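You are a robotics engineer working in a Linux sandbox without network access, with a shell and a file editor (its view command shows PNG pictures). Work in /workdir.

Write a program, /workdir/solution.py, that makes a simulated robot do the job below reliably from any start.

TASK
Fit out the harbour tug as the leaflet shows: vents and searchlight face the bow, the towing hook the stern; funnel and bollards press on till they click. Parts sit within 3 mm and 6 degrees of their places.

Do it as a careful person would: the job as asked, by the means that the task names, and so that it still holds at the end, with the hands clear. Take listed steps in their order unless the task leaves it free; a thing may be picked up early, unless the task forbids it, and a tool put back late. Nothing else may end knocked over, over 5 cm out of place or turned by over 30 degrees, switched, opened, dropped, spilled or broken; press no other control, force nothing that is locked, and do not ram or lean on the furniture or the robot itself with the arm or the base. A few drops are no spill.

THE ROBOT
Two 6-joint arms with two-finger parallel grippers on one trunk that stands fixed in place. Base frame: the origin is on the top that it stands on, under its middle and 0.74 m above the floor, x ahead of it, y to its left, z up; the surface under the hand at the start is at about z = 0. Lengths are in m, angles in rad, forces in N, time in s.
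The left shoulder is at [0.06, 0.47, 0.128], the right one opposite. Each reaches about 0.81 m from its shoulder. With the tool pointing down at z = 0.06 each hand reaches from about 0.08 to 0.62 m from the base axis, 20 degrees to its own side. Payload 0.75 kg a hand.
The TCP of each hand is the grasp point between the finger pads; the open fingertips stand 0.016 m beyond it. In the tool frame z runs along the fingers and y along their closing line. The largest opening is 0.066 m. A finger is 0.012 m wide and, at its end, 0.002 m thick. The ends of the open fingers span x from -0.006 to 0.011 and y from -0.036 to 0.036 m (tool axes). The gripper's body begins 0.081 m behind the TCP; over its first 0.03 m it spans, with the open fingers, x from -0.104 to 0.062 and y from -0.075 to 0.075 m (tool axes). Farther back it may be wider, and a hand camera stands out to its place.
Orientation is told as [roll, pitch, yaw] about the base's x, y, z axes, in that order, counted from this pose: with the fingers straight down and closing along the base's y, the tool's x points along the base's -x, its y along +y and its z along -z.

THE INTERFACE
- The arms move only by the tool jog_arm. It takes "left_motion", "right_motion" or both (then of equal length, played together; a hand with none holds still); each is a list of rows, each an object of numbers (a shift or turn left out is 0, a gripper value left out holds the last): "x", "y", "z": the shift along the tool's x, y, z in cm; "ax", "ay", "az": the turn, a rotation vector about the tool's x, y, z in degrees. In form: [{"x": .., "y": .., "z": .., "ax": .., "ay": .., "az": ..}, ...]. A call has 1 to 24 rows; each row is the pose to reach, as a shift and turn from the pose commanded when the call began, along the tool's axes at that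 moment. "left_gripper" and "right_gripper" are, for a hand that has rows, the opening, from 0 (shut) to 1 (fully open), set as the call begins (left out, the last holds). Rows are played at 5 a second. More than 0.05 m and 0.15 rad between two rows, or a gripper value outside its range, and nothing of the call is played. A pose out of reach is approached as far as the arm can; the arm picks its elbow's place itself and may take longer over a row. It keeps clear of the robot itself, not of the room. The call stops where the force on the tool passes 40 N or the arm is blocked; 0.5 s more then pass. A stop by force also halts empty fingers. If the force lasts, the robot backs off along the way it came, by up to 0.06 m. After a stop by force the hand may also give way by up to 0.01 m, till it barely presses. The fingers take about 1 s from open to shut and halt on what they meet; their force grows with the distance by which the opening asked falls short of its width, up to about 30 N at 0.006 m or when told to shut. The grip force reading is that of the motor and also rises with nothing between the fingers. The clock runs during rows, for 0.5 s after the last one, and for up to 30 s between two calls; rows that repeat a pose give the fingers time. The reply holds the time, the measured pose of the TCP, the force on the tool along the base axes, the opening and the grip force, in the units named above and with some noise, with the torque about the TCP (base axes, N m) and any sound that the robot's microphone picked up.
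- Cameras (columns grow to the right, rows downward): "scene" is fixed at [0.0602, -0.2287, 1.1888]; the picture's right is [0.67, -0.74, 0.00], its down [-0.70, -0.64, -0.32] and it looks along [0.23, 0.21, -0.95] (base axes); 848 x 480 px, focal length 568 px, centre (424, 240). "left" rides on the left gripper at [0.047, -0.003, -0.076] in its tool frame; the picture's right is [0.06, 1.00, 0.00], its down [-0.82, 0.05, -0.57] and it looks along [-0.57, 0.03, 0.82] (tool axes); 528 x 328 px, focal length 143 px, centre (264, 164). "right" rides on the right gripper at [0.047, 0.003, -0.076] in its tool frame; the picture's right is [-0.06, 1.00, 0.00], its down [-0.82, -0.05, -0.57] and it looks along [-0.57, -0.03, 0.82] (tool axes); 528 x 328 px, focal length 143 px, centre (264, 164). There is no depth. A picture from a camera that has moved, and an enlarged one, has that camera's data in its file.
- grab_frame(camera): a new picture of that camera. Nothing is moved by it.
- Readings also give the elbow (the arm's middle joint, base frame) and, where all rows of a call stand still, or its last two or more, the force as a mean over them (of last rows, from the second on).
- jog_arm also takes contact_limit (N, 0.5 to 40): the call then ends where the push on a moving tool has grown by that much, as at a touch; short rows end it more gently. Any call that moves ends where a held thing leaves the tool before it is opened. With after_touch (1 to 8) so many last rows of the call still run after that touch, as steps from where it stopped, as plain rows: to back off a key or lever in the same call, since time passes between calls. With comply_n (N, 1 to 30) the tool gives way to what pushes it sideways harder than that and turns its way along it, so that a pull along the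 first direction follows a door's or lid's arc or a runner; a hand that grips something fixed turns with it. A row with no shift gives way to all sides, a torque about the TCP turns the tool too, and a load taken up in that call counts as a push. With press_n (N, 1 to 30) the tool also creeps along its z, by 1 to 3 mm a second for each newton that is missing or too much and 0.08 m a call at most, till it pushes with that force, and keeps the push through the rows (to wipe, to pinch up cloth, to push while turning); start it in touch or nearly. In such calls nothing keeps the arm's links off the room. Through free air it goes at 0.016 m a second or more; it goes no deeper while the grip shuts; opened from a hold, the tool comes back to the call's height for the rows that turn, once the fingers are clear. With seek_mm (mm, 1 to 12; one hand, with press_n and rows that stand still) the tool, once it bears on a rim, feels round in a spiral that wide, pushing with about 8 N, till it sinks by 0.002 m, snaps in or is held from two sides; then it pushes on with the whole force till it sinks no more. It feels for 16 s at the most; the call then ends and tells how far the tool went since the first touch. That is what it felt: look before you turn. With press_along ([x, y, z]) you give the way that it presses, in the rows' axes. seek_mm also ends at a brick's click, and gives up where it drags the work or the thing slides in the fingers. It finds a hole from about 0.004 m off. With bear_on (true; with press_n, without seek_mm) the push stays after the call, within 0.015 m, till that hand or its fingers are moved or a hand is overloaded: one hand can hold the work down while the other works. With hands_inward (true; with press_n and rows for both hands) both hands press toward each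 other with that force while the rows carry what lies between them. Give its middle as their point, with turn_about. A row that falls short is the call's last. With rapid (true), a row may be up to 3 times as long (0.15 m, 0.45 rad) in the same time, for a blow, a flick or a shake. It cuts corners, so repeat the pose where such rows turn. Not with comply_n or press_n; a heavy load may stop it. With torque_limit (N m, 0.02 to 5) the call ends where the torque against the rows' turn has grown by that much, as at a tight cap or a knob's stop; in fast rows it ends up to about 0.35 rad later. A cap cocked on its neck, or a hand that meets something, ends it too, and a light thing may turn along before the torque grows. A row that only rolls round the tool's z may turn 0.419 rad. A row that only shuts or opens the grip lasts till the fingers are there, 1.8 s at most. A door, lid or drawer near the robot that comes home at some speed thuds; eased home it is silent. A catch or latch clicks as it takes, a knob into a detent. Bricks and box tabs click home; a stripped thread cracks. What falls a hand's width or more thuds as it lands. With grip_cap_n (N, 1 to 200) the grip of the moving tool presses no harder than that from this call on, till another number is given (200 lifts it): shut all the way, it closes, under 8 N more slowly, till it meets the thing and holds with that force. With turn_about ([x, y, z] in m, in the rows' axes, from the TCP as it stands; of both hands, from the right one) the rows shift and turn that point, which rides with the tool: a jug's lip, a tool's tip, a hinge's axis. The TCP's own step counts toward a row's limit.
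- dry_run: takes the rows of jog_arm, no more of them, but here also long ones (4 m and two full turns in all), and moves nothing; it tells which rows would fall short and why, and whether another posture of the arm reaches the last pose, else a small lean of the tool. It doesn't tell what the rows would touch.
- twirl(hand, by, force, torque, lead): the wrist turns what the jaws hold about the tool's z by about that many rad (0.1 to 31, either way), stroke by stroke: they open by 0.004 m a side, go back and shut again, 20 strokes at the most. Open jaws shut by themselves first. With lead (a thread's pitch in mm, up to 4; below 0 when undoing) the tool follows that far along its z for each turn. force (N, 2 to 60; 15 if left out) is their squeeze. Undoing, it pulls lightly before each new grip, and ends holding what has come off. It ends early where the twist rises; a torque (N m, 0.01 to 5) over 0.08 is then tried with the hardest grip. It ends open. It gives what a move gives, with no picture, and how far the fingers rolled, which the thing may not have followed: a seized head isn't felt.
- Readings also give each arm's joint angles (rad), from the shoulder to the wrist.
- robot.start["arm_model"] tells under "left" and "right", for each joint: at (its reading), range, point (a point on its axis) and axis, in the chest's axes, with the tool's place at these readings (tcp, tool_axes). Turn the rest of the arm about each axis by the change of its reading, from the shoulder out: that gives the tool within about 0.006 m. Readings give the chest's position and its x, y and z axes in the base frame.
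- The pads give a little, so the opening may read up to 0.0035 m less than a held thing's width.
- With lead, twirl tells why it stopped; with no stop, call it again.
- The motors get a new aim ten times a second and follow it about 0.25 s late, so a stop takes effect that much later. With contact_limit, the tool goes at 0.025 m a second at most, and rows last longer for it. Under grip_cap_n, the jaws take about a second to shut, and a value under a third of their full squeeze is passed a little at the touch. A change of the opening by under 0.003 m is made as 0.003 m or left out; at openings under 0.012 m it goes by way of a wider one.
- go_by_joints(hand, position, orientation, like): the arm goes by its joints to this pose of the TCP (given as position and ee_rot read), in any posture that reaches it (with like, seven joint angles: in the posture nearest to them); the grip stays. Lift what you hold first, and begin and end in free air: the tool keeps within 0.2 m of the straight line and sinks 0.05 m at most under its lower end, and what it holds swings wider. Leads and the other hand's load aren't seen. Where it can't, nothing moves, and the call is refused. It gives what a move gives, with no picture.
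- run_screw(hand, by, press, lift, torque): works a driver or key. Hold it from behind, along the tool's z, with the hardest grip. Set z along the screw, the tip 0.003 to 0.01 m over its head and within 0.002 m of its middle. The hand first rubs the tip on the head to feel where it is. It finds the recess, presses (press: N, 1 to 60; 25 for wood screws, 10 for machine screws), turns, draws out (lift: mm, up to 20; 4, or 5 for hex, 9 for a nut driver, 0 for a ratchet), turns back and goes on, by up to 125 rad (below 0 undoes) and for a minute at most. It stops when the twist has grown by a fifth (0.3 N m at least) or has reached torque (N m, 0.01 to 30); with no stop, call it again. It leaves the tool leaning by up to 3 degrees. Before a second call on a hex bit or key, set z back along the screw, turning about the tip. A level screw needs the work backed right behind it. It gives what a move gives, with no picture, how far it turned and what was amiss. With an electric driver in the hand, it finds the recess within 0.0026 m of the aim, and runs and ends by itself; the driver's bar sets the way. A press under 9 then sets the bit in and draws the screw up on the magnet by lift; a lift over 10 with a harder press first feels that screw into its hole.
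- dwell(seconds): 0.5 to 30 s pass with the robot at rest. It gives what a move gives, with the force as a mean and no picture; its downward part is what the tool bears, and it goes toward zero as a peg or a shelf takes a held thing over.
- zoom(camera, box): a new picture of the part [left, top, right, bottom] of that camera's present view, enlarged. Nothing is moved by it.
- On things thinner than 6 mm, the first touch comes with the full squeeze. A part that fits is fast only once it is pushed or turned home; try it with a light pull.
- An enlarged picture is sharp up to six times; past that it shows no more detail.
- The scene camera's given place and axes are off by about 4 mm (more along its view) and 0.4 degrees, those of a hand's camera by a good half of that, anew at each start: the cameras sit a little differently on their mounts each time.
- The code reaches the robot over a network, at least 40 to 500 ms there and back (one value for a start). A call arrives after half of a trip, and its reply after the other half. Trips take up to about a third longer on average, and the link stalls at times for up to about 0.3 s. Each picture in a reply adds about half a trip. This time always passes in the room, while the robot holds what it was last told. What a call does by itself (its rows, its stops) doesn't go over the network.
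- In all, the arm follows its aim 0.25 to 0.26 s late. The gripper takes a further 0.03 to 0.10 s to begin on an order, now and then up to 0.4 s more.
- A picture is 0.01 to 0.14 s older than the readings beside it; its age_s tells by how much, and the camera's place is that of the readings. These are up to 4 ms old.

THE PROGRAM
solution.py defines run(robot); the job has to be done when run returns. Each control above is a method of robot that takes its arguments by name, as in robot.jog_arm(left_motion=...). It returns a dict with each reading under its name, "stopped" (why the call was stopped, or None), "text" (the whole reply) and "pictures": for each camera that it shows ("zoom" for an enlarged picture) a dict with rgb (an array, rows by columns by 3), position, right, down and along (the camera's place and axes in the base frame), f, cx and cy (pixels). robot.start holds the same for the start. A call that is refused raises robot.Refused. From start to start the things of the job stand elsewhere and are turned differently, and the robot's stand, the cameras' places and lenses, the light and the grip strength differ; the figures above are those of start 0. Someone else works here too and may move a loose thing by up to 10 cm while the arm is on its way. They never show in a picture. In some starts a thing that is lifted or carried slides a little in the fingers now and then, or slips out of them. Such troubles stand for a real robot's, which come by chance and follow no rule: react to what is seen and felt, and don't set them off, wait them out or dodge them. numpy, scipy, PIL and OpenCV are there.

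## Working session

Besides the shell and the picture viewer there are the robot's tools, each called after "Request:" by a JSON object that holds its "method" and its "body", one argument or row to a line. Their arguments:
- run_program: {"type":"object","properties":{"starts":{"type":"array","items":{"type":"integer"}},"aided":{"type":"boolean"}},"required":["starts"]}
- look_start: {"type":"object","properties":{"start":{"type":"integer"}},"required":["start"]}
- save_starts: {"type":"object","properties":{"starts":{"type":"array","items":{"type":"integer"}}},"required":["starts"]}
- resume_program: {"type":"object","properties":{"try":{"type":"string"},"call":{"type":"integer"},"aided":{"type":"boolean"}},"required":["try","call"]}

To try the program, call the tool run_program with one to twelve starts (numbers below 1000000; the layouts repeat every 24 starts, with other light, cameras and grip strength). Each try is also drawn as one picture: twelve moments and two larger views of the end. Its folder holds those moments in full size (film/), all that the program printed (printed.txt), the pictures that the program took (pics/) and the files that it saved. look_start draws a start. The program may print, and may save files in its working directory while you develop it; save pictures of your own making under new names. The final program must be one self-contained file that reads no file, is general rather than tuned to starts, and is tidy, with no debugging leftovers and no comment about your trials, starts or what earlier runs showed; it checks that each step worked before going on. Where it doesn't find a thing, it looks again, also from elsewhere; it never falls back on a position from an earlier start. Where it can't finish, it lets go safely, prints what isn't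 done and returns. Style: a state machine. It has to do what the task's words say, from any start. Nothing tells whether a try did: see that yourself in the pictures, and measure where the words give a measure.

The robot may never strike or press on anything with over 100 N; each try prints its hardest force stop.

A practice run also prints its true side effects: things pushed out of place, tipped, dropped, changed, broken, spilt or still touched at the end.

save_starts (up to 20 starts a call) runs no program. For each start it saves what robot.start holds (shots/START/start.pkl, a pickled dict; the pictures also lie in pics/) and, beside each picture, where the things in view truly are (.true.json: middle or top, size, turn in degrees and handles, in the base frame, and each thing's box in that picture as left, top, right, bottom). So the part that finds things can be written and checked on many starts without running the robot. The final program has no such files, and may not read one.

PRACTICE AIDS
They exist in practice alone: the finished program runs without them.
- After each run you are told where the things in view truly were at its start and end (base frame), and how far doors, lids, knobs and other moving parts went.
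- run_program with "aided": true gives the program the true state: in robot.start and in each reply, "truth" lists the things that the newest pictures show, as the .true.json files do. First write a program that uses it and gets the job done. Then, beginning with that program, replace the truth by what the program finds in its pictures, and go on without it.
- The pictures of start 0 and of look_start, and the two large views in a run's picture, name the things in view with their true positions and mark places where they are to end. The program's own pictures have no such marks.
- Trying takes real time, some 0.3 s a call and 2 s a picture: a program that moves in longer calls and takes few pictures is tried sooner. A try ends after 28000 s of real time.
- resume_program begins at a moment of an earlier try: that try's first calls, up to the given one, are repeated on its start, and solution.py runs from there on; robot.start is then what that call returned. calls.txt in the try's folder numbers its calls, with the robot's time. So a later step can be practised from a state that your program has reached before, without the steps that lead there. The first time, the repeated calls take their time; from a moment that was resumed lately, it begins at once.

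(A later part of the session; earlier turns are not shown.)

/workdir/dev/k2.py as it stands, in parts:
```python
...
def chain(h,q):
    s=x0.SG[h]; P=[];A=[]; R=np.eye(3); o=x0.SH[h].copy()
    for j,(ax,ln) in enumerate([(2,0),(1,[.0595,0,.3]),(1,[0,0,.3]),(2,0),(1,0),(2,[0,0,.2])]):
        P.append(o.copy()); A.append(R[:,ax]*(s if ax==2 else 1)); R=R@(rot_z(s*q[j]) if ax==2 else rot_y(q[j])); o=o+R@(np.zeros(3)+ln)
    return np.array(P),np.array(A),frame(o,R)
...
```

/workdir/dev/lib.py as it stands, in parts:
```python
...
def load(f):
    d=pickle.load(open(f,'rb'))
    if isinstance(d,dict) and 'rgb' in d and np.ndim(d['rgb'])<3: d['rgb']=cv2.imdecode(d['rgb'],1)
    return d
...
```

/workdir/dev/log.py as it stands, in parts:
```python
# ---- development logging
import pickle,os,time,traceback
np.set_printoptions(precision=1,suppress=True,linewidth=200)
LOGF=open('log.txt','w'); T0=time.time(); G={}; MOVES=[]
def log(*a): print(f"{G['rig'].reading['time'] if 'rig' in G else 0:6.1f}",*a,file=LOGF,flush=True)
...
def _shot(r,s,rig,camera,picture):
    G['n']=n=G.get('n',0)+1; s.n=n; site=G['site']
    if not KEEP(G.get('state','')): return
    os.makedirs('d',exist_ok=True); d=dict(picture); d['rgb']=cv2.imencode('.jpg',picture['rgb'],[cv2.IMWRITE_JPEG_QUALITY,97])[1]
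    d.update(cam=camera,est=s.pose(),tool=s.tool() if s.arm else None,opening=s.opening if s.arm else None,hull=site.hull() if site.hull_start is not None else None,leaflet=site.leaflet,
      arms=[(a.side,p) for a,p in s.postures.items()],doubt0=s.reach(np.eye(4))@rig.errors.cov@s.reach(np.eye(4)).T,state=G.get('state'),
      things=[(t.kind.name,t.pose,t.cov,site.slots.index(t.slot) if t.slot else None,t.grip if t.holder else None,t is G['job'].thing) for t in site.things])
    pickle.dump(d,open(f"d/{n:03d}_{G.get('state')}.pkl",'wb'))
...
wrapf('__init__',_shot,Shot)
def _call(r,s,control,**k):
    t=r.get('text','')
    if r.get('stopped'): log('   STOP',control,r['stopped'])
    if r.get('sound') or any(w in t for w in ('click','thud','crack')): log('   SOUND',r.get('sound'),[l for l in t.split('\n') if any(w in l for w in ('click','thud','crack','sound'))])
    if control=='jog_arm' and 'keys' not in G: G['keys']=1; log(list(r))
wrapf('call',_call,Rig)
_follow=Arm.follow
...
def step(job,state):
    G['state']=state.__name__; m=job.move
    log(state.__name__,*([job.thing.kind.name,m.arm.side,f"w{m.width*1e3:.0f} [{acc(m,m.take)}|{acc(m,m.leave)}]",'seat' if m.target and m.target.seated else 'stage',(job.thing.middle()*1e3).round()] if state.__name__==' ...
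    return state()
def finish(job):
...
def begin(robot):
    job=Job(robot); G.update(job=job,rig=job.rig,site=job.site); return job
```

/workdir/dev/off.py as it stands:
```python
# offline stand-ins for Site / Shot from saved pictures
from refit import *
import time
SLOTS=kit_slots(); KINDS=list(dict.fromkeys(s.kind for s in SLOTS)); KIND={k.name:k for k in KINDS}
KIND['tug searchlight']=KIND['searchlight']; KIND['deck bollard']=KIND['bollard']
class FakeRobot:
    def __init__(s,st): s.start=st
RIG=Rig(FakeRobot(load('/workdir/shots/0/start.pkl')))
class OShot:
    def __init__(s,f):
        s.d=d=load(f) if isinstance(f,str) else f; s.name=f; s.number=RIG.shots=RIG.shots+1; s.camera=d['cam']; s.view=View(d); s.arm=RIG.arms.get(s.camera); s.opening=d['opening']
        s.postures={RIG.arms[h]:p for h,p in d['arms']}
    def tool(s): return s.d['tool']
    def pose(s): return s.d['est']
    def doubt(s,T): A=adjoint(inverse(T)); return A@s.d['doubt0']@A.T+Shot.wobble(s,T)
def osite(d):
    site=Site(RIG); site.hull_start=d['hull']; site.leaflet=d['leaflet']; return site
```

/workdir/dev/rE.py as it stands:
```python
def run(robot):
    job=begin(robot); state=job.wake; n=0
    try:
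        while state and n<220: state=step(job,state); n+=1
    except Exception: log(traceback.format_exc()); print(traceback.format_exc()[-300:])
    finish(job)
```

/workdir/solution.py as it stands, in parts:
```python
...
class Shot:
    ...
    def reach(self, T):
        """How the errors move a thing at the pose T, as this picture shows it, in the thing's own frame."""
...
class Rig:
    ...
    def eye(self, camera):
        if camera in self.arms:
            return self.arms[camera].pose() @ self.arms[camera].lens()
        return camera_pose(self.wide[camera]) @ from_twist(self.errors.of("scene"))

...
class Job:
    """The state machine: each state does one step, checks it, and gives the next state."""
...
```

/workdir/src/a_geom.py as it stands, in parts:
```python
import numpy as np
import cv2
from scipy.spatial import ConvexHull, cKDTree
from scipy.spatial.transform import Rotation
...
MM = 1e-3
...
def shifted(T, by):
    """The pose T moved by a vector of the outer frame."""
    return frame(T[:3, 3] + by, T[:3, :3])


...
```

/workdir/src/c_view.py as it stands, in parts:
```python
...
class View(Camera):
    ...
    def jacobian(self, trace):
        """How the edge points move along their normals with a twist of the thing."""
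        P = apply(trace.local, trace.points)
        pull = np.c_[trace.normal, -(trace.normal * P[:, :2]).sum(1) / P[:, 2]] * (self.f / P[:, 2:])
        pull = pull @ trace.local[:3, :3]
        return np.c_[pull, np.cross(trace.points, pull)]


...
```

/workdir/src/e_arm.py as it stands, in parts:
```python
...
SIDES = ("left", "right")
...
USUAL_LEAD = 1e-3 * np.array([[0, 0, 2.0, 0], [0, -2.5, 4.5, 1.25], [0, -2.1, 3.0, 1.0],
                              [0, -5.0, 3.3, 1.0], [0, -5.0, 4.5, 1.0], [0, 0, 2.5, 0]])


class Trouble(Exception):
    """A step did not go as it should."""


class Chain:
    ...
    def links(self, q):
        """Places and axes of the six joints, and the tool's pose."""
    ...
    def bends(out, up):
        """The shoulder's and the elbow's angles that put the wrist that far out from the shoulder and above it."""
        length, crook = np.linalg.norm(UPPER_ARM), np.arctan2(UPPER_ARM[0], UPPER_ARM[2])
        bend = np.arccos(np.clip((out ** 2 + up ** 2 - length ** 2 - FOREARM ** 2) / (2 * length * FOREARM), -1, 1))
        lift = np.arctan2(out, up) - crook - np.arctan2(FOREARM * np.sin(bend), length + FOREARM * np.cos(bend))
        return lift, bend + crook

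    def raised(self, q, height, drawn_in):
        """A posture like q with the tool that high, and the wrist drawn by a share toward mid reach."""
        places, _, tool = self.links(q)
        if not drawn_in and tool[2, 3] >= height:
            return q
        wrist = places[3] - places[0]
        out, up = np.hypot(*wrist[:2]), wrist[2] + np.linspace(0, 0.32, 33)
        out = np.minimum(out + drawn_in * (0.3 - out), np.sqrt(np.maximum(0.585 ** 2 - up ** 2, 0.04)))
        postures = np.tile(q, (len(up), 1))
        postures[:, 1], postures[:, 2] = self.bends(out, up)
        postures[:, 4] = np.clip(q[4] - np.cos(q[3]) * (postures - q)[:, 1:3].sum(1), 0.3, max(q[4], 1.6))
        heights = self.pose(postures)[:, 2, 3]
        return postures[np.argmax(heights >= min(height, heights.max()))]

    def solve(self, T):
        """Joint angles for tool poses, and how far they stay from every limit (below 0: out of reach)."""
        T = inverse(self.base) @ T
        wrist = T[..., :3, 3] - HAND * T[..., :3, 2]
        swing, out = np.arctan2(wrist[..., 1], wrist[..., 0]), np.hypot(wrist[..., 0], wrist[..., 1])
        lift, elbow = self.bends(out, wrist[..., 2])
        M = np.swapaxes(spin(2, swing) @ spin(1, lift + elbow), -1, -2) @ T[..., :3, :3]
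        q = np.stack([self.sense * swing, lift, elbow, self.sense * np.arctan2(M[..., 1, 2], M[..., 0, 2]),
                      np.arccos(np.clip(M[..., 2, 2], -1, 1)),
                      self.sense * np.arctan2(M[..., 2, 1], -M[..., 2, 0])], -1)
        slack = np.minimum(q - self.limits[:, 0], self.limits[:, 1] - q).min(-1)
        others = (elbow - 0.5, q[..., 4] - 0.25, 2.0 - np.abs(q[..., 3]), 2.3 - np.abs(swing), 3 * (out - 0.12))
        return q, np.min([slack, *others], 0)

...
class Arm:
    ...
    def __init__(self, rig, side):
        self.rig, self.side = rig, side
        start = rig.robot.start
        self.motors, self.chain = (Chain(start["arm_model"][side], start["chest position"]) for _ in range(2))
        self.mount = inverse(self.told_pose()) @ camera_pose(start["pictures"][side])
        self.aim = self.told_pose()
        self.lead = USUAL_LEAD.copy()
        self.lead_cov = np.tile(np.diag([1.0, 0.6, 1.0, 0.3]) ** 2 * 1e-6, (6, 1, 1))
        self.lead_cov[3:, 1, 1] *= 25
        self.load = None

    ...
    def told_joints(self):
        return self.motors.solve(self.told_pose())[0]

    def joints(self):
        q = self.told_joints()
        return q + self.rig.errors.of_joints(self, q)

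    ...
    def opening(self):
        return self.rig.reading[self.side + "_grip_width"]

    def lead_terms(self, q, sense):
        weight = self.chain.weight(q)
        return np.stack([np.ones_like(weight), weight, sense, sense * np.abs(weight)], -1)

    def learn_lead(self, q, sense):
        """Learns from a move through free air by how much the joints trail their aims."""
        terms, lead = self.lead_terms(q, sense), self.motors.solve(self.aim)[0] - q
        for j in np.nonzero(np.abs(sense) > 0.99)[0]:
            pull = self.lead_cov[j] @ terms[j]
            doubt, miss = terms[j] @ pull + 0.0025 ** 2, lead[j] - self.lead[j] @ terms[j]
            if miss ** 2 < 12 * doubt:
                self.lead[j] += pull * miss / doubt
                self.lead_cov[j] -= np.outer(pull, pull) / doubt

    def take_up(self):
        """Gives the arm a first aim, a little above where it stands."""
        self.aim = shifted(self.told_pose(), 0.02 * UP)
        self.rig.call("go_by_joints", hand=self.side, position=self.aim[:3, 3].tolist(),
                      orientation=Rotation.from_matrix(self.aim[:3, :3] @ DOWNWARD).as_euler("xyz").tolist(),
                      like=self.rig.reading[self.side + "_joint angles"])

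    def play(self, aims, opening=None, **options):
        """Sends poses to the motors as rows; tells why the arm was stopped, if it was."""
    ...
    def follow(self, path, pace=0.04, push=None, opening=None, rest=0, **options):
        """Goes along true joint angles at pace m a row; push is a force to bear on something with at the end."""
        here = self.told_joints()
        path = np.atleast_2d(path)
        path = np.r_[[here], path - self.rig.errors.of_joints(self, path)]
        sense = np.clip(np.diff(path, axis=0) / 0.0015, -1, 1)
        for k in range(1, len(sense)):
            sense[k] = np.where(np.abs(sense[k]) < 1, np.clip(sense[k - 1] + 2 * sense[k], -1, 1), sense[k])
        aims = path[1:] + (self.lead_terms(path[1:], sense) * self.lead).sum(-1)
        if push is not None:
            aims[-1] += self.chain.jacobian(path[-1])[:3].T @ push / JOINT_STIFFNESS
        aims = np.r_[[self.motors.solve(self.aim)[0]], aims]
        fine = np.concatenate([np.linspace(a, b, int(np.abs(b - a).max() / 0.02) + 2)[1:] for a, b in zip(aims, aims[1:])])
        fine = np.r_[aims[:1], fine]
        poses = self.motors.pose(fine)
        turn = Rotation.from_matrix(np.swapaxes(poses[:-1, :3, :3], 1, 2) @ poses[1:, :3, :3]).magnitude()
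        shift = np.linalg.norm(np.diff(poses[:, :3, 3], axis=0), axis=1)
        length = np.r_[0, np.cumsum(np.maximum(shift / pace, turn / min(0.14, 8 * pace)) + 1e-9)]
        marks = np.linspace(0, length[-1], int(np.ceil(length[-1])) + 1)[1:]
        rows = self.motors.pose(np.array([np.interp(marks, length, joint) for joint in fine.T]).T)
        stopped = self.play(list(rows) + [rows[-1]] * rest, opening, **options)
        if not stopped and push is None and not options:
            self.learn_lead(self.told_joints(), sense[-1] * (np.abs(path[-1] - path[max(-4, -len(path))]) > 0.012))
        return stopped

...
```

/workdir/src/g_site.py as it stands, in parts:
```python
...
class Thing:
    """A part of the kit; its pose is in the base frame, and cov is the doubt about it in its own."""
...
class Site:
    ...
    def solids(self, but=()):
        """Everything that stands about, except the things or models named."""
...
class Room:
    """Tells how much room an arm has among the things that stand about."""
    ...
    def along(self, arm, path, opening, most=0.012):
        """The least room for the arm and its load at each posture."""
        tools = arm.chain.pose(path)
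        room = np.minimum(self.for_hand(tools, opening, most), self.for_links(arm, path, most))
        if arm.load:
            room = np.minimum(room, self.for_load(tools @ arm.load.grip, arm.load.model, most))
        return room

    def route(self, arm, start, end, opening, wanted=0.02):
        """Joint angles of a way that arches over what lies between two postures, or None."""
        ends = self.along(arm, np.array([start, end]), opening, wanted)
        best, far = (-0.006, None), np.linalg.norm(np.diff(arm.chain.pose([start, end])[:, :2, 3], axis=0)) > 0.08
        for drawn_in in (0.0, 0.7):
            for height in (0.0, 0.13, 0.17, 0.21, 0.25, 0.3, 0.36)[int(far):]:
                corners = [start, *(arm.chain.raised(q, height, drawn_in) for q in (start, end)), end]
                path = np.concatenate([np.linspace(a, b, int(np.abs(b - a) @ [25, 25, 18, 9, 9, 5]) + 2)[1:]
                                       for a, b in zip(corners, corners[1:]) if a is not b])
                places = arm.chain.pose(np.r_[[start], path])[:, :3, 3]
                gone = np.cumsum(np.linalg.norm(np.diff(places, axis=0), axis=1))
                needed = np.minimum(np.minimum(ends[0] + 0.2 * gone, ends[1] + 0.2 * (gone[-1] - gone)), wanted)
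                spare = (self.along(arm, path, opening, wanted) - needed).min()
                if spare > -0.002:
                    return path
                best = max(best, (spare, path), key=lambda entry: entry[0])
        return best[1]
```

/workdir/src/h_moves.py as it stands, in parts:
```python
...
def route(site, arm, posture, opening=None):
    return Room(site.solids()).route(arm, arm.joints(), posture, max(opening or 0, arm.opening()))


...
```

```bash
cd /workdir && cat > dev/q3.py <<'E'
from off import *
def test(M,sig,rho,R=.002,verbose=False,srot=0):
    E=[]
    for side in SIDES:
        arm=RIG.arms[side]; ch=arm.motors
        x=np.r_[USUAL_LEAD.ravel(),np.zeros(6)]; d=np.tile([1.,.6,1.,.3],(6,1)); d[3:,1]*=5
        S=np.r_[[sig]*3,[srot]*3]; P=np.diag(np.r_[d.ravel()*1e-3,S]**2)
        for m in M:
            if m['side']!=side: continue
            n=len(m['path']); r=rho**(1+n/6)
            x[24:]*=r; P[24:]*=r; P[:,24:]*=r; P[24:,24:]+=np.diag(S**2)*(1-r*r)
            if m['push'] is not None or m['stopped']: continue
            q=m['q']; Ji=np.linalg.inv(ch.jacobian(q)); L=x[:24].reshape(6,4)
            real=m['aim']+Ji@x[24:]
            hi=real-(arm.lead_terms(q,-np.ones(6))*L).sum(1); lo=real-(arm.lead_terms(q,np.ones(6))*L).sum(1)
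            if n<=3 and not m['state']=='wake':
                E.append((ch.pose(np.clip(m['q0'],lo,hi))[:3,3]-ch.pose(q)[:3,3])*1e3)
            dq=q-(m['q0'] if n<5 else m['path'][-4]); s=np.sign(dq)*(np.abs(dq)>(.0015 if n<5 else .015))
            T=arm.lead_terms(q,s)
            for j in np.nonzero(s)[0]:
                H=np.zeros(30); H[4*j:4*j+4]=T[j]; H[24:]=-Ji[j]
                pull=P@H; D=H@pull+R**2; miss=(m['aim']-q)[j]-H@x
                if miss**2<16*D: x+=pull*miss/D; P-=np.outer(pull,pull)/D
        if verbose: print(x[:24].reshape(6,4)*1e3)
    return np.sqrt((np.array(E)**2).mean(0)),len(E)
Ms=[load(f+'/moves.pkl') for f in sys.argv[1:]]
for sig,rho,R,sr in [(0,0,.0025,0),(.0012,0,.002,0),(.0012,.5,.002,0),(.0012,.7,.002,0),(.0012,.85,.002,0),(.0012,.95,.002,0),(.0012,.85,.001,0),(.0012,.85,.003,0),(.002,.85,.002,0),(.0012,.85,.002,.002),(.0012,.85,.001,.004)]:
    print(sig,rho,R,sr,[test(M,sig,rho,R,srot=sr)[0].round(2) for M in Ms])
test(Ms[0],.0012,.85,verbose=True)
E
python3 dev/q3.py runs/014_start8
```

```text
0 0 0.0025 0 [array([1.14, 0.96, 3.06])]
0.0012 0 0.002 0 [array([1.21, 1.05, 2.13])]
0.0012 0.5 0.002 0 [array([0.92, 0.97, 1.94])]
0.0012 0.7 0.002 0 [array([0.8 , 0.94, 1.79])]
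0.0012 0.85 0.002 0 [array([0.76, 0.94, 1.75])]
0.0012 0.95 0.002 0 [array([0.88, 0.86, 1.66])]
0.0012 0.85 0.001 0 [array([0.87, 0.96, 1.63])]
0.0012 0.85 0.003 0 [array([0.75, 0.89, 1.68])]
0.002 0.85 0.002 0 [array([0.8 , 1.04, 2.  ])]
0.0012 0.85 0.002 0.002 [array([0.79, 0.93, 1.73])]
0.0012 0.85 0.001 0.004 [array([0.88, 1.06, 1.73])]
[[-0.1257  0.      1.7307  0.    ]
 [ 0.3259 -2.7244  3.0182  1.3554]
 [-0.1146 -2.3049  3.4211  1.1131]
 [ 0.1023 -6.3555  2.8484  1.0166]
 [-0.1869 -5.0523  3.2643  0.984 ]
 [ 0.5601 -0.0913  2.7602 -0.0003]]
[[ 0.209   0.      2.1417  0.    ]
 [-0.6622 -2.5898  3.5001  1.4634]
 [-0.0886 -2.1619  2.2367  0.8571]
 [ 0.4923 -7.68    2.0215  1.0233]
 [-0.7921 -1.0919  3.5955  0.9848]
 [ 0.1687 -0.0509  2.3054  0.0002]]
```

```bash
cd /workdir && python3 - <<'E'
p='src/e_arm.py'; s=open(p).read()
s=s.replace('''class Trouble(Exception):''','''# How far the motors' aim strays from the one given, and the share of that which lasts from one move to the next.
STRAY, STRAY_KEPT = 1.2 * MM, 0.9


class Trouble(Exception):''')
s=s.replace('''1.0], [0, 0, 2.5, 0]])


# How far''','''1.0], [0, 0, 2.5, 0]])
# How far''')
old=s[s.index('        self.lead = USUAL_LEAD.copy()'):s.index('        self.load = None')]
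new='''        doubt = np.tile([1.0, 0.6, 1.0, 0.3], (6, 1))
        doubt[3:, 1] = 3.0
        self.habits = np.r_[USUAL_LEAD.ravel(), np.zeros(3)]
        self.habits_cov = np.diag(np.r_[1e-3 * doubt.ravel(), [STRAY] * 3] ** 2)
'''
s=s.replace(old,new)
old=s[s.index('    def learn_lead('):s.index('    def take_up(')]
new='''    def forget_stray(self, kept):
        scale = np.r_[np.ones(24), [kept] * 3]
        self.habits = scale * self.habits
        self.habits_cov = np.outer(scale, scale) * self.habits_cov + np.diag(1 - scale ** 2) * STRAY ** 2

    def learn_habits(self, sense):
        """Learns, from the joints that were turning when a move through free air ended, how they trail their aims."""
        q = self.told_joints()
        terms, lead = self.lead_terms(q, sense), self.motors.solve(self.aim)[0] - q
        yields = np.linalg.inv(self.motors.jacobian(q))[:, :3]
        for j in np.nonzero(sense)[0]:
            row = np.r_[np.outer(np.eye(6)[j], terms[j]).ravel(), -yields[j]]
            pull = self.habits_cov @ row
            doubt, miss = row @ pull + 0.0025 ** 2, lead[j] - row @ self.habits
            if miss ** 2 < 14 * doubt:
                self.habits = self.habits + pull * miss / doubt
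                self.habits_cov = self.habits_cov - np.outer(pull, pull) / doubt

'''
s=s.replace(old,new)
s=s.replace('''        aims = path[1:] + (self.lead_terms(path[1:], sense) * self.lead).sum(-1)
''','''        self.forget_stray(STRAY_KEPT ** (1 + len(sense) / 6))
        aims = path[1:] + (self.lead_terms(path[1:], sense) * self.habits[:24].reshape(6, 4)).sum(-1)
''')
s=s.replace('''        stopped = self.play(list(rows)''','''        rows[:, :3, 3] -= self.habits[24:]
        stopped = self.play(list(rows)''')
s=s.replace('''            self.learn_lead(self.told_joints(), sense[-1] * (np.abs(path[-1] - path[max(-4, -len(path))]) > 0.012))''',
'''            turned, least = (self.told_joints() - here, 0.0015) if len(path) < 6 else (path[-1] - path[-4], 0.015)
            self.learn_habits(np.sign(turned) * (np.abs(turned) > least))''')
s=s.replace('''        aims = np.r_[[self.motors.solve(self.aim)[0]], aims]''','''        aims = np.r_[[self.motors.solve(shifted(self.aim, self.habits[24:]))[0]], aims]''')
old=s[s.index('    def raised('):s.index('    def solve(self, T):')]
new='''    def raised(self, q, height, drawn_in):
        """A posture like q with the tool that high, and the wrist drawn by a share toward mid reach.

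        Without a share, the arm swings up from its shoulder."""
        places, _, tool = self.links(q)
        if not drawn_in and tool[2, 3] >= height:
            return q
        postures, rise = np.tile(q, (33, 1)), np.linspace(0, 0.32, 33)
        if drawn_in is None:
            postures[:, 1] -= 2 * rise
        else:
            wrist = places[3] - places[0]
            out, up = np.hypot(*wrist[:2]), wrist[2] + rise
            out = np.minimum(out + drawn_in * (0.3 - out), np.sqrt(np.maximum(0.585 ** 2 - up ** 2, 0.04)))
            postures[:, 1], postures[:, 2] = self.bends(out, up)
            postures[:, 4] = np.clip(q[4] - np.cos(q[3]) * (postures - q)[:, 1:3].sum(1), 0.3, max(q[4], 1.6))
        heights = self.pose(postures)[:, 2, 3]
        return postures[np.argmax(heights >= min(height, heights.max()))]

'''
s=s.replace(old,new)
open(p,'w').write(s)

p='src/g_site.py'; s=open(p).read()
old=s[s.index('    def route(self, arm, start, end, opening, wanted=0.02):'):]
new='''    def route(self, arm, start, end, opening, wanted):
        """Joint angles of a way that arches, with the wanted room, over what lies between two postures, or None."""
        ends = np.array([start, end])
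        rooms, places = self.along(arm, ends, opening, wanted), arm.chain.pose(ends)[:, :3, 3]

        def leg(a, b):
            path = np.linspace(a, b, int(np.abs(b - a) @ [25, 25, 18, 9, 9, 5]) + 2)
            away = np.linalg.norm(arm.chain.pose(path)[:, None, :3, 3] - places, axis=2)
            needed = np.minimum((rooms + 10 * wanted * away).min(1), wanted) - 2 * MM
            return path if a is b or (self.along(arm, path, opening, wanted) > needed).all() else None

        def ways_up(q, height):
            legs = (leg(q, arm.chain.raised(q, height, drawn_in)) for drawn_in in (0.0, None, 0.7))
            return [path for path in legs if path is not None]

        if np.linalg.norm(places[0, :2] - places[1, :2]) < 0.08 and leg(start, end) is not None:
            return leg(start, end)[1:]
        for height in (0.13, 0.17, 0.21, 0.25, 0.3, 0.36):
            for up, down in itertools.product(ways_up(start, height), ways_up(end, height)):
                across = leg(up[-1], down[-1])
                if across is not None:
                    return np.r_[up[1:], across[1:], down[-2::-1]]
        return None
'''
s=s.replace(old,new)
open(p,'w').write(s)
p='src/a_geom.py'; s=open(p).read()
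s=s.replace("import numpy as np\nimport cv2\n","import itertools\n\nimport cv2\nimport numpy as np\n")
open(p,'w').write(s)
p='src/h_moves.py'; s=open(p).read()
s=s.replace('''    return Room(site.solids()).route(arm, arm.joints(), posture, max(opening or 0, arm.opening()))
''','''    room = Room(site.solids())
    for wanted in (0.02, 0.012, 0.006):
        path = room.route(arm, arm.joints(), posture, max(opening or 0, arm.opening()), wanted)
        if path is not None:
            return path
    return None
''')
open(p,'w').write(s)

p='dev/log.py'; s=open(p).read()
s=s.replace('''def _call(r,s,control,**k):
''','''def _call(r,s,control,**k):
    G['calls']=G.get('calls',0)+1
''')
s=s.replace("G['n']=n=G.get('n',0)+1; s.n=n","G['n']=n=s.n=s.number")
s=s.replace('''    G['state']=state.__name__; m=job.move
''','''    G['state']=state.__name__; m=job.move
    if state.__name__ in CHECK: save_ck(job,state.__name__,f"ck/{G.get('calls',0):04d}_{state.__name__}.pkl")
''')
s=s.replace("log(state.__name__,*(","log(state.__name__,f\"@{G.get('calls',0)}\",*(")
s=s.replace('''    job=Job(robot); G.update(job=job,rig=job.rig,site=job.site); return job''','''    if robot.start['time']>0.5:
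        job,G['first'],G['calls']=load_ck(robot,open('/workdir/dev/resume.txt').read().strip())
    else:
        job=Job(robot); G['first']='wake'; os.makedirs('ck',exist_ok=True); pickle.dump(dict(robot.start),open('ck/start.pkl','wb'))
    G.update(job=job,rig=job.rig,site=job.site); return job
CHECK=('choose','fit','carry','survey')''')
s=s.replace("    if control=='jog_arm' and 'keys' not in G: G['keys']=1; log(list(r))\n","")
s=s.replace("import pickle,os,time,traceback\n","import pickle,os,time,traceback\nexec(open('/workdir/dev/ck.py').read())\n")
open(p,'w').write(s)
p='dev/rE.py'; s=open(p).read()
s=s.replace("state=job.wake","state=getattr(job,G['first'])")
open(p,'w').write(s)
E
cat > dev/ck.py <<'E'
import pickle,os,types,shutil
def save_ck(job,state,f):
    kinds={id(s.kind):('kind',s.kind.name) for s in job.site.slots}; kinds.update({id(s.kind.model):('model',s.kind.name) for s in job.site.slots})
    kinds[id(job.rig.robot)]=('robot',''); kinds[id(job.site.standing)]=('standing','')
    class P(pickle.Pickler):
        def persistent_id(s,o):
            if isinstance(o,(type,types.FunctionType)) and globals().get(o.__name__) is o: return ('global',o.__name__)
            return kinds.get(id(o))
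    os.makedirs(os.path.dirname(f),exist_ok=True); job.rig.reading.pop('pictures',None)
    P(open(f,'wb')).dump((job,state,G.get('calls',0)))
def load_ck(robot,f):
    start=pickle.load(open(os.path.dirname(f)+'/start.pkl','rb')); fake=types.SimpleNamespace(start=start); fresh=Job(fake)
    if robot is not None: os.makedirs('ck',exist_ok=True); shutil.copy(os.path.dirname(f)+'/start.pkl','ck/start.pkl')
    K={s.kind.name:s.kind for s in fresh.site.slots}
    class U(pickle.Unpickler):
        def persistent_load(s,p):
            a,n=p; return {'global':lambda:globals()[n],'kind':lambda:K[n],'model':lambda:K[n].model,'robot':lambda:robot or fake,'standing':lambda:fresh.site.standing}[a]()
    job,state,calls=U(open(f,'rb')).load(); th=Thing(fresh.site.slots[0].kind,np.eye(4),None)
    for o,n in [(job,fresh),(job.site,fresh.site),(job.rig,fresh.rig),*zip(job.arms,fresh.arms),*zip(job.site.slots,fresh.site.slots)]+[(t,th) for t in job.site.things]:
        for k,v in vars(n).items():
            if not hasattr(o,k): setattr(o,k,v)
    if robot is not None: job.rig.reading.update({k:v for k,v in robot.start.items() if k!='pictures'})
    return job,state,calls
E
cat >> dev/off.py <<'E'
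G={}; exec(open('/workdir/dev/ck.py').read())
def ck(run,n=None):
    fs=sorted(glob.glob(f'/workdir/runs/{run}*/ck/[0-9]*.pkl')); f=fs[-1] if n is None else [f for f in fs if int(os.path.basename(f)[:4])==n][-1]
    return load_ck(None,f)[0]
E
dev/mk.sh dev/log.py dev/rE.py; python3 -c "exec(open('/workdir/solution.py').read())" && rm -f log.txt
```

```text
(no output)
```

Request:
{"method": "run_program", "body": {
  "starts": [8,0,5]
}}

```text
start 8: the program ran to its end; ended at 471 s after 340 calls; force stops 2, the hardest at 47 N; side effects: none; picture: runs/016_start8/film.png
truly, at the start (base frame, m): ballast weight middle [0.078, -0.078, 0.011], turned -67.0 degrees; drive motor middle [0.517, 0.038, 0.014], turned 159.0 degrees; battery pack middle [0.26, -0.082, 0.013], turned -123.0 degrees; radio receiver middle [0.239, -0.001, 0.011], turned -52.0 degrees; engine casing middle [0.395, 0.362, 0.023], turned -102.0 degrees; cowl vent middle [0.224, 0.292, 0.021], turned -137.0 degrees; cowl vent middle [0.477, 0.158, 0.021], turned 157.0 degrees; deckhouse middle [0.49, -0.063, 0.025], turned 17.0 degrees; wheelhouse middle [0.414, -0.364, 0.02], turned 37.0 degrees; wheelhouse roof middle [0.32, -0.336, 0.01], turned 136.0 degrees; tug searchlight middle [0.21, -0.194, 0.013], turned -75.0 degrees; mast middle [0.454, -0.223, 0.065], turned 89.0 degrees; anchor winch middle [0.145, -0.266, 0.015], turned -90.0 degrees; towing post middle [0.145, 0.146, 0.014], turned 61.0 degrees; lifeboat middle [0.481, 0.299, 0.013], turned -106.0 degrees; funnel middle [0.254, 0.166, 0.016], turned 2.0 degrees
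truly, at the end (base frame, m): ballast weight middle [0.37, 0.038, 0.075], turned -90.0 degrees; drive motor middle [0.37, 0.08, 0.078], turned 90.0 degrees; engine casing middle [0.37, 0.058, 0.096], turned -90.0 degrees; cowl vent middle [0.224, 0.292, 0.021], turned -137.0 degrees; cowl vent middle [0.477, 0.158, 0.021], turned 157.0 degrees; deckhouse middle [0.37, -0.043, 0.089], turned -90.0 degrees; wheelhouse middle [0.414, -0.364, 0.02], turned 37.0 degrees; wheelhouse roof middle [0.32, -0.336, 0.01], turned 136.0 degrees; tug searchlight middle [0.21, -0.194, 0.013], turned -75.0 degrees; mast middle [0.454, -0.223, 0.065], turned 89.0 degrees; anchor winch middle [0.145, -0.266, 0.015], turned -90.0 degrees; towing post middle [0.145, 0.146, 0.014], turned 61.0 degrees; lifeboat middle [0.481, 0.299, 0.013], turned -106.0 degrees; funnel middle [0.254, 0.166, 0.016], turned 2.0 degrees; deck bollard middle [0.333, 0.165, 0.09], turned 2.0 degrees; deck bollard middle [0.41, -0.122, 0.089], turned -156.0 degrees
d n<220: state=step(job,state); n+=1
                                 ~~~~^^^^^^^^^^^
  File "solution.py", line 2312, in step
    return state()
  File "solution.py", line 2162, in choose
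    raise Trouble("no part of this step can be got at")
<run_path>.Trouble: no part of this step can be got at

fitted 9 time 470.4 real 461 cpu 69

start 0: the program ran to its end; ended at 318 s after 246 calls; force stops 0; side effects: none; picture: runs/016_start0/film.png
truly, at the start (base frame, m): ballast weight middle [0.018, 0.192, 0.011], turned -165.0 degrees; drive motor middle [0.306, 0.299, 0.014], turned -124.0 degrees; battery pack middle [0.329, -0.242, 0.013], turned 24.0 degrees; radio receiver middle [0.201, 0.097, 0.011], turned -62.0 degrees; engine casing middle [0.361, 0.419, 0.023], turned 109.0 degrees; cowl vent middle [0.075, 0.16, 0.021], turned -115.0 degrees; cowl vent middle [0.468, 0.276, 0.021], turned -164.0 degrees; deckhouse middle [0.553, -0.135, 0.025], turned -80.0 degrees; wheelhouse middle [0.54, -0.328, 0.02], turned -83.0 degrees; wheelhouse roof middle [0.331, -0.337, 0.01], turned 64.0 degrees; tug searchlight middle [0.018, -0.122, 0.013], turned -95.0 degrees; mast middle [0.463, 0.027, 0.065], turned 172.0 degrees; anchor winch middle [0.205, -0.11, 0.015], turned 132.0 degrees; towing post middle [0.526, 0.216, 0.014], turned -101.0 degrees; lifeboat middle [0.524, 0.418, 0.013], turned -30.0 degrees; funnel middle [0.169, 0.249, 0.016], turned 69.0 degrees
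truly, at the end (base frame, m): ballast weight middle [0.37, 0.088, 0.075], turned 90.0 degrees; drive motor middle [0.37, 0.13, 0.078], turned 90.0 degrees; battery pack middle [0.37, 0.028, 0.077], turned 90.0 degrees; radio receiver middle [0.37, -0.014, 0.075], turned -90.0 degrees; engine casing middle [0.369, 0.109, 0.087], turned -90.0 degrees; cowl vent middle [0.075, 0.16, 0.021], turned -115.0 degrees; cowl vent middle [0.468, 0.276, 0.021], turned -164.0 degrees; deckhouse middle [0.434, -0.168, 0.029], turned -131.0 degrees; wheelhouse middle [0.54, -0.328, 0.02], turned -83.0 degrees; wheelhouse roof middle [0.331, -0.337, 0.01], turned 64.0 degrees; tug searchlight middle [0.018, -0.122, 0.013], turned -95.0 degrees; mast middle [0.463, 0.027, 0.065], turned 172.0 degrees; anchor winch middle [0.205, -0.11, 0.015], turned 132.0 degrees; towing post middle [0.526, 0.216, 0.014], turned -101.0 degrees; lifeboat middle [0.524, 0.418, 0.013], turned -30.0 degrees; funnel middle [0.169, 0.249, 0.016], turned 69.0 degrees
], opening)
    ~~~~~~^^^^^^^^^^^^^^^^^^^^^^^^^^^^^^^^^^^^^^^^^^^^^^^^^^^^^^^^^^^^^^^^^^^^^^^^^^^^^^^^^^^
  File "solution.py", line 1496, in travel
    raise Trouble(stopped)
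<run_path>.Trouble: stopped in row 6 (right hand): the held thing left the tool; the commanded pose is now the measured one

fitted 5 time 317.8 real 300 cpu 39

start 5: the program ran to its end; ended at 472 s after 283 calls; force stops 2, the hardest at 50 N; side effects: none; picture: runs/016_start5/film.png
truly, at the start (base frame, m): ballast weight middle [0.157, -0.073, 0.011], turned -103.0 degrees; drive motor middle [0.35, 0.221, 0.014], turned 114.0 degrees; battery pack middle [0.208, 0.014, 0.013], turned -19.0 degrees; radio receiver middle [0.223, -0.073, 0.011], turned 62.0 degrees; engine casing middle [0.445, 0.07, 0.023], turned -19.0 degrees; cowl vent middle [0.293, 0.262, 0.021], turned -63.0 degrees; cowl vent middle [0.046, 0.12, 0.021], turned -10.0 degrees; deckhouse middle [0.078, -0.279, 0.025], turned 69.0 degrees; wheelhouse middle [0.303, -0.481, 0.02], turned 23.0 degrees; wheelhouse roof middle [0.434, -0.249, 0.01], turned 34.0 degrees; tug searchlight middle [0.091, -0.047, 0.013], turned 166.0 degrees; mast middle [0.268, -0.317, 0.065], turned -152.0 degrees; anchor winch middle [0.241, -0.254, 0.015], turned -22.0 degrees; towing post middle [0.221, -0.125, 0.014], turned -34.0 degrees; lifeboat middle [0.088, 0.187, 0.013], turned -151.0 degrees; funnel middle [0.193, 0.171, 0.016], turned 10.0 degrees
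truly, at the end (base frame, m): drive motor middle [0.32, 0.03, 0.078], turned -90.0 degrees; engine casing middle [0.319, 0.009, 0.087], turned -90.0 degrees; cowl vent middle [0.293, 0.262, 0.021], turned -63.0 degrees; cowl vent middle [0.046, 0.12, 0.021], turned -10.0 degrees; deckhouse middle [0.319, -0.093, 0.089], turned -90.0 degrees; wheelhouse middle [0.303, -0.481, 0.02], turned 23.0 degrees; wheelhouse roof middle [0.434, -0.249, 0.01], turned 34.0 degrees; tug searchlight middle [0.091, -0.047, 0.013], turned 166.0 degrees; mast middle [0.268, -0.317, 0.065], turned -152.0 degrees; anchor winch middle [0.241, -0.254, 0.015], turned -22.0 degrees; towing post middle [0.221, -0.125, 0.014], turned -34.0 degrees; lifeboat middle [0.088, 0.187, 0.013], turned -151.0 degrees; funnel middle [0.193, 0.171, 0.016], turned 10.0 degrees; deck bollard middle [0.295, -0.176, 0.085], turned 68.0 degrees; deck bollard middle [0.217, 0.085, 0.008], turned 50.0 degrees; deck bollard middle [0.357, 0.115, 0.089], turned -180.0 degrees
d n<220: state=step(job,state); n+=1
                                 ~~~~^^^^^^^^^^^
  File "solution.py", line 2312, in step
    return state()
  File "solution.py", line 2162, in choose
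    raise Trouble("no part of this step can be got at")
<run_path>.Trouble: no part of this step can be got at

fitted 8 time 471.0 real 441 cpu 65
```

```bash
cd /workdir; awk '$1>290' runs/016_start8/log.txt | cut -c1-170 | head -150
```

```text
 290.8       move  [ 0.7 -0.6  1.6  0.   0.1 -0. ]  
 291.6       move  [-1.   1.   0.4  0.   0.1 -0. ]  
 293.1       move  [-0.5 -0.1  2.5 -0.4 -0.2  0.2] push [7.5, -9.3, 16.9]
 293.1    bear 3.0 left 2.5
 294.1       move  [-0.1 -0.   5.8 -0.6 -0.5  0.1] push [6.1, -6.4, 26.2]
 294.1    bear 6.0 left 5.8
 295.1    STOP jog_arm stopped in row 1 (left hand): the force on the tool passed its limit at 40 N (the readings are from after the stop); the commanded pose is now the 
 296.5       move  [ 0.3 -0.4 11.1 -1.5 -0.9 -0.2]  
 296.5 verify @239
 297.7    #125 confirm engine casing sup0.48 n383 tint0.85 sh1.00 s243 [-0.6  2.4  8.   2.9  0.5 -0.5]
 297.7 choose @241
 297.7 approach @241 deckhouse right w58 [15d o8 c3.4 side|15d o8 c0.3] seat [486. -60.  26.]
 308.7    #126 confirm deckhouse sup0.88 n423 tint0.72 sh1.00 s619 [ 0.2  0.6 -0.8  0.3 -0.3  0.1]
 308.7 pick @245
 309.8       move  [ 2.   1.4 -0.2  0.1 -0.2  0.1]  
 312.4       move  [-1.4 -0.5  2.6  0.1 -0.3  0. ]  
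 313.4       move  [ 1.   2.8  2.   0.1 -0.1  0.1]  
 314.4       move  [-0.8  0.9 -0.6  0.2 -0.2  0.3]  
 316.9    grasp True w 56.8 of 58.0 30.0
 318.0       move  [ 0.2  0.8  0.5  0.  -0.2  0.2]  
 319.5       move  [ 0.   0.4  1.7  0.  -0.2  0.4]  
 319.5 carry @253
 324.6 fit @254
 324.6    #127 grip sup0.83 n563 tint0.49 sh1.00 s455 [ 0.4 -0.1  1.2 -0.2  4.3 -0. ] w 56.8
 324.6    #128 hull surprise [-0.4 -0.3 -0.3 -0.   0.1  0. ] rest [-0.2 -0.1 -0.1 -0.   0.   0. ]
 326.2       move  [ 0.4  1.1 -0.4  0.1 -0.1 -0.2]  
 327.0       move  [ 0.3  0.7 -0.3  0.1 -0.   0. ]  
 328.4       move  [ 1.1 -0.8 -3.7 -0.7  0.6 -0. ] push [0.0, -0.2, 7.5]
 328.4    bear 3.0 left -3.7
 329.7       move  [ 0.   0.   0.3 -0.2 -0.   0. ] push [-11.2, -15.3, 8.8]
 329.7    bear 6.0 left 0.3
 333.2       move  [ 1.6 -0.2 -2.6 -0.1  0.1 -0. ]  
 333.2 verify @262
 334.4    #129 confirm deckhouse sup0.90 n519 tint0.73 sh1.00 s537 [ 0.7  0.4  0.7  0.3  0.  -0. ]
 334.4 choose @264
 334.4 approach @264 bollard right w12 [38d o14 c2.0|52d o9 c3.3] seat [ 122. -207.    9.]
 349.7    #130 confirm bollard sup0.73 n145 tint0.55 sh1.00 s66 [-0.8  0.4 -1.7  0.1  0.2  0.2]
 349.7 pick @266
 350.8       move  [ 0.9 -0.4 -0.5 -0.1  0.   0.1]  
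 354.3       move  [ 1.7  1.2  1.3 -0.4 -0.1  0. ]  
 355.3       move  [-0.  -1.2  0.8 -0.4 -0.  -0. ]  
 357.2    grasp True w 13.4 of 12.0 29.9
 358.2       move  [-0.5 -1.  -0.5 -0.3  0.1 -0.2]  
 358.2 carry @272
 362.7 fit @273
 362.7    #131 grip sup0.64 n190 tint0.49 sh0.97 s38 [-0.  -0.4  0.4  0.7  1.3  0.2] w 13.4
 362.7    #132 hull surprise [ 0.2  0.2  0.1  0.1 -0.1 -0.1] rest [-0.1  0.   0.   0.  -0.  -0. ]
 364.2       move  [-1.   0.6 -0.2  0.1 -0.   0. ]  
 365.1       move  [-0.8  0.9  0.1 -0.2  0.1 -0.1]  
 365.9       move  [-0.2  0.2  0.2 -0.2  0.2 -0.1]  
 367.2       move  [-0.1  0.5 -2.7 -0.2  0.2  0.4] push [-1.5, -1.4, 8.1]
 367.2    bear 3.0 left -2.7
 368.6       move  [-0.  -0.1 -0.5 -0.3  0.1  0.3] push [0.6, -1.9, 5.0]
 368.6    bear 6.0 left -0.5
 371.1       move  [-2.   0.4 -4.3  0.7  0.8  0. ] push [-0.4, -3.3, 35.8]
 371.1    bear 28.0 left -4.3
 372.5       move  [ 0.2 -0.4  0.2  0.1  0.1 -0.2]  
 375.4       move  [ 1.3 -1.7 -2.1  0.2  0.   0. ]  
 375.4 verify @284
 378.7    #133 confirm bollard sup0.71 n202 tint0.37 sh0.96 s41 [-0.1  0.5 -0.   0.3  0.5 -1.3]
 378.7 choose @286
 378.7 approach @286 bollard right w12 [38d o14 c2.6|53d o9 c4.0] seat [164. -91.   8.]
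 391.3    #134 confirm bollard sup0.71 n145 tint0.58 sh1.00 s66 [-1.3  0.6 -0.2  0.3  0.2  1.5]
 391.3    #134 confirm bollard sup0.77 n48 tint0.56 sh0.41 s35 [-0.1  0.8  0.5  0.1 -0.   0.5]
 391.3 pick @288
 392.6       move  [-0.7 -0.5 -0.4 -0.3  0.   0.2]  
 396.2       move  [ 0.7 -1.2  0.1  0.   0.1  0.2]  
 397.2       move  [ 0.2 -0.7 -0.1 -0.1  0.1  0.1]  
 399.1    grasp True w 13.4 of 12.0 29.8
 400.1       move  [-0.5  0.1 -0.6 -0.  -0.   0.1]  
 400.1 carry @294
 406.6 fit @296
 406.6    #135 grip sup0.68 n186 tint0.38 sh0.95 s32 [ 0.6 -0.1  0.7 -0.1  1.1  0.2] w 13.4
 406.6    #136 hull surprise [ 0.1  0.3 -0.   0.1 -0.  -0. ] rest [ 0.   0.1 -0.   0.   0.   0. ]
 408.4       move  [ 0.7 -0.9  1.  -0.   0.1  0.1]  
 409.2       move  [-0.2 -0.9 -2.1 -0.1  0.1 -0.1]  
 410.0       move  [-0.6 -0.3 -0.5 -0.1  0.1  0.1]  
 411.3       move  [ 0.7  1.2  3.6  0.7  0.  -0.1] push [9.0, 4.6, 15.6]
 411.3    bear 3.0 left 3.6
 412.5       move  [ 0.1 -1.1 -1.6 -0.1  0.1 -0. ]  
 413.4       move  [ 0.7 -1.  -1.  -0.1  0.  -0.1]  
 414.3       move  [ 0.6  0.2 -0.1 -0.  -0.1  0. ]  
 415.6       move  [ 0.6  0.1  3.4  0.4 -0.2  0.1] push [2.5, 0.2, 12.8]
 415.6    bear 3.0 left 3.4
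 416.6       move  [-0.  -0.2 -0.5 -0.  -0.  -0. ]  
 417.9       move  [ 0.7  0.9  3.4  0.6  0.2 -0. ] push [-5.0, -5.3, 13.7]
 417.9    bear 3.0 left 3.4
 418.9       move  [ 0.7  0.   5.1  0.6  0.3 -0.3] push [-5.3, -6.1, 21.3]
 418.9    bear 6.0 left 5.1
 420.9    STOP jog_arm stopped in row 7 (right hand): the force on the tool passed its limit at 47 N (the readings are from after the stop); the commanded pose is now the
 420.9       move  [ 5.1 -3.2 -3.   0.9 -0.6  0.4] push [-6.8, -4.5, -0.5]
 420.9    bear 28.0 left -3.0
 421.8       move  [-0.1  0.3  0.3  0.2  0.1 -0.1]  
 424.6       move  [ 1.2  1.3  7.2  0.9 -0.7 -0.1]  
 424.6 verify @313
 427.9    #137 confirm bollard sup0.17 n240 tint0.15 sh1.00 s-35 [ 3.2 -1.5  3.4  1.  -2.9  1.3]
 427.9 choose @315
 427.9 approach @315 bollard left w12 [22d o14 c1.7|68d o6 c6.8] seat [191.   9.   8.]
 439.7    #138 confirm bollard sup0.59 n133 tint0.78 sh1.00 s53 [ 0.5 -1.1 -0.6  0.1 -0.  -0.7]
 439.7 pick @318
 441.1       move  [ 1.7 -2.2 10.7 -1.7 -0.5 -0.3]  
 444.8       move  [ 2.5 -6.1 13.2 -1.5 -0.6 -0.3]  
 446.1       move  [ 2.1 -6.  10.6 -1.4 -0.6 -0.1]  
 447.1       move  [ 2.3 -6.2  8.7 -1.7 -0.7 -0.2]  
 448.0       move  [ 0.9 -1.6  3.9 -0.5 -0.4 -0.2]  
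 449.8    grasp True w 13.2 of 12.0 30.3
 451.1       move  [ 1.6 -4.5  7.9 -1.2 -0.6 -0. ]  
 451.1 carry @326
 456.1 fit @327
 456.1    #139 grip sup0.68 n187 tint0.12 sh0.92 s18 [ 0.5 -0.3 -0.3  0.6  0.4 -0.7] w 13.2
 456.1    #140 hull surprise [0.7 0.3 0.3 0.2 0.1 0. ] rest [0.1 0.2 0.1 0.1 0.  0. ]
 457.8       move  [ 1.  -3.   4.1 -1.4 -0.3 -0.3]  
 458.6       move  [ 0.5 -2.2  0.6 -0.8 -0.4 -0.1]  
 459.5       move  [-0.   0.9  1.3 -0.8 -0.1 -0.3]  
 460.7       move  [ 1.1  0.6 -1.6 -0.6 -0.5 -0.4] push [2.3, -0.3, 5.0]
 460.7    bear 3.0 left -1.6
 461.8       move  [ 0.1 -0.   0.4 -0.9 -0.5 -0.4] push [-0.2, 1.5, 12.9]
 461.8    bear 6.0 left 0.4
 463.7    STOP jog_arm stopped in row 6 (left hand): the held thing left the tool; the commanded pose is now the measured one
 463.7       move  [ 4.5  2.5 -4.2 -1.4 -1.2  0.2] push [0.8, -0.2, 0.1]
 463.7    bear 28.0 left -4.2
 464.7       move  [ 0.1 -0.   0.1 -0.1 -0.  -0. ]  
 468.0       move  [ 0.8  0.2  5.  -0.3 -0.7 -0.1]  
 468.0 verify @338
 470.4    #141 confirm bollard sup0.50 n179 tint0.11 sh0.93 s1 [-2.5 -0.5  0.5  0.6 -0.3 -0.9]
 470.4 choose @340
 470.4 Traceback (most recent call last):
  File "solution.py", line 2325, in run
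    while state and n<220: state=step(job,state); n+=1
                                 ~~~~^^^^^^^^^^^
  File "solution.py", line 2312, in step
    return state()
  File "solution.py", line 2162, in choose
    raise Trouble("no part of this step can be got at")
<run_path>.Trouble: no part of this step can be got at
```

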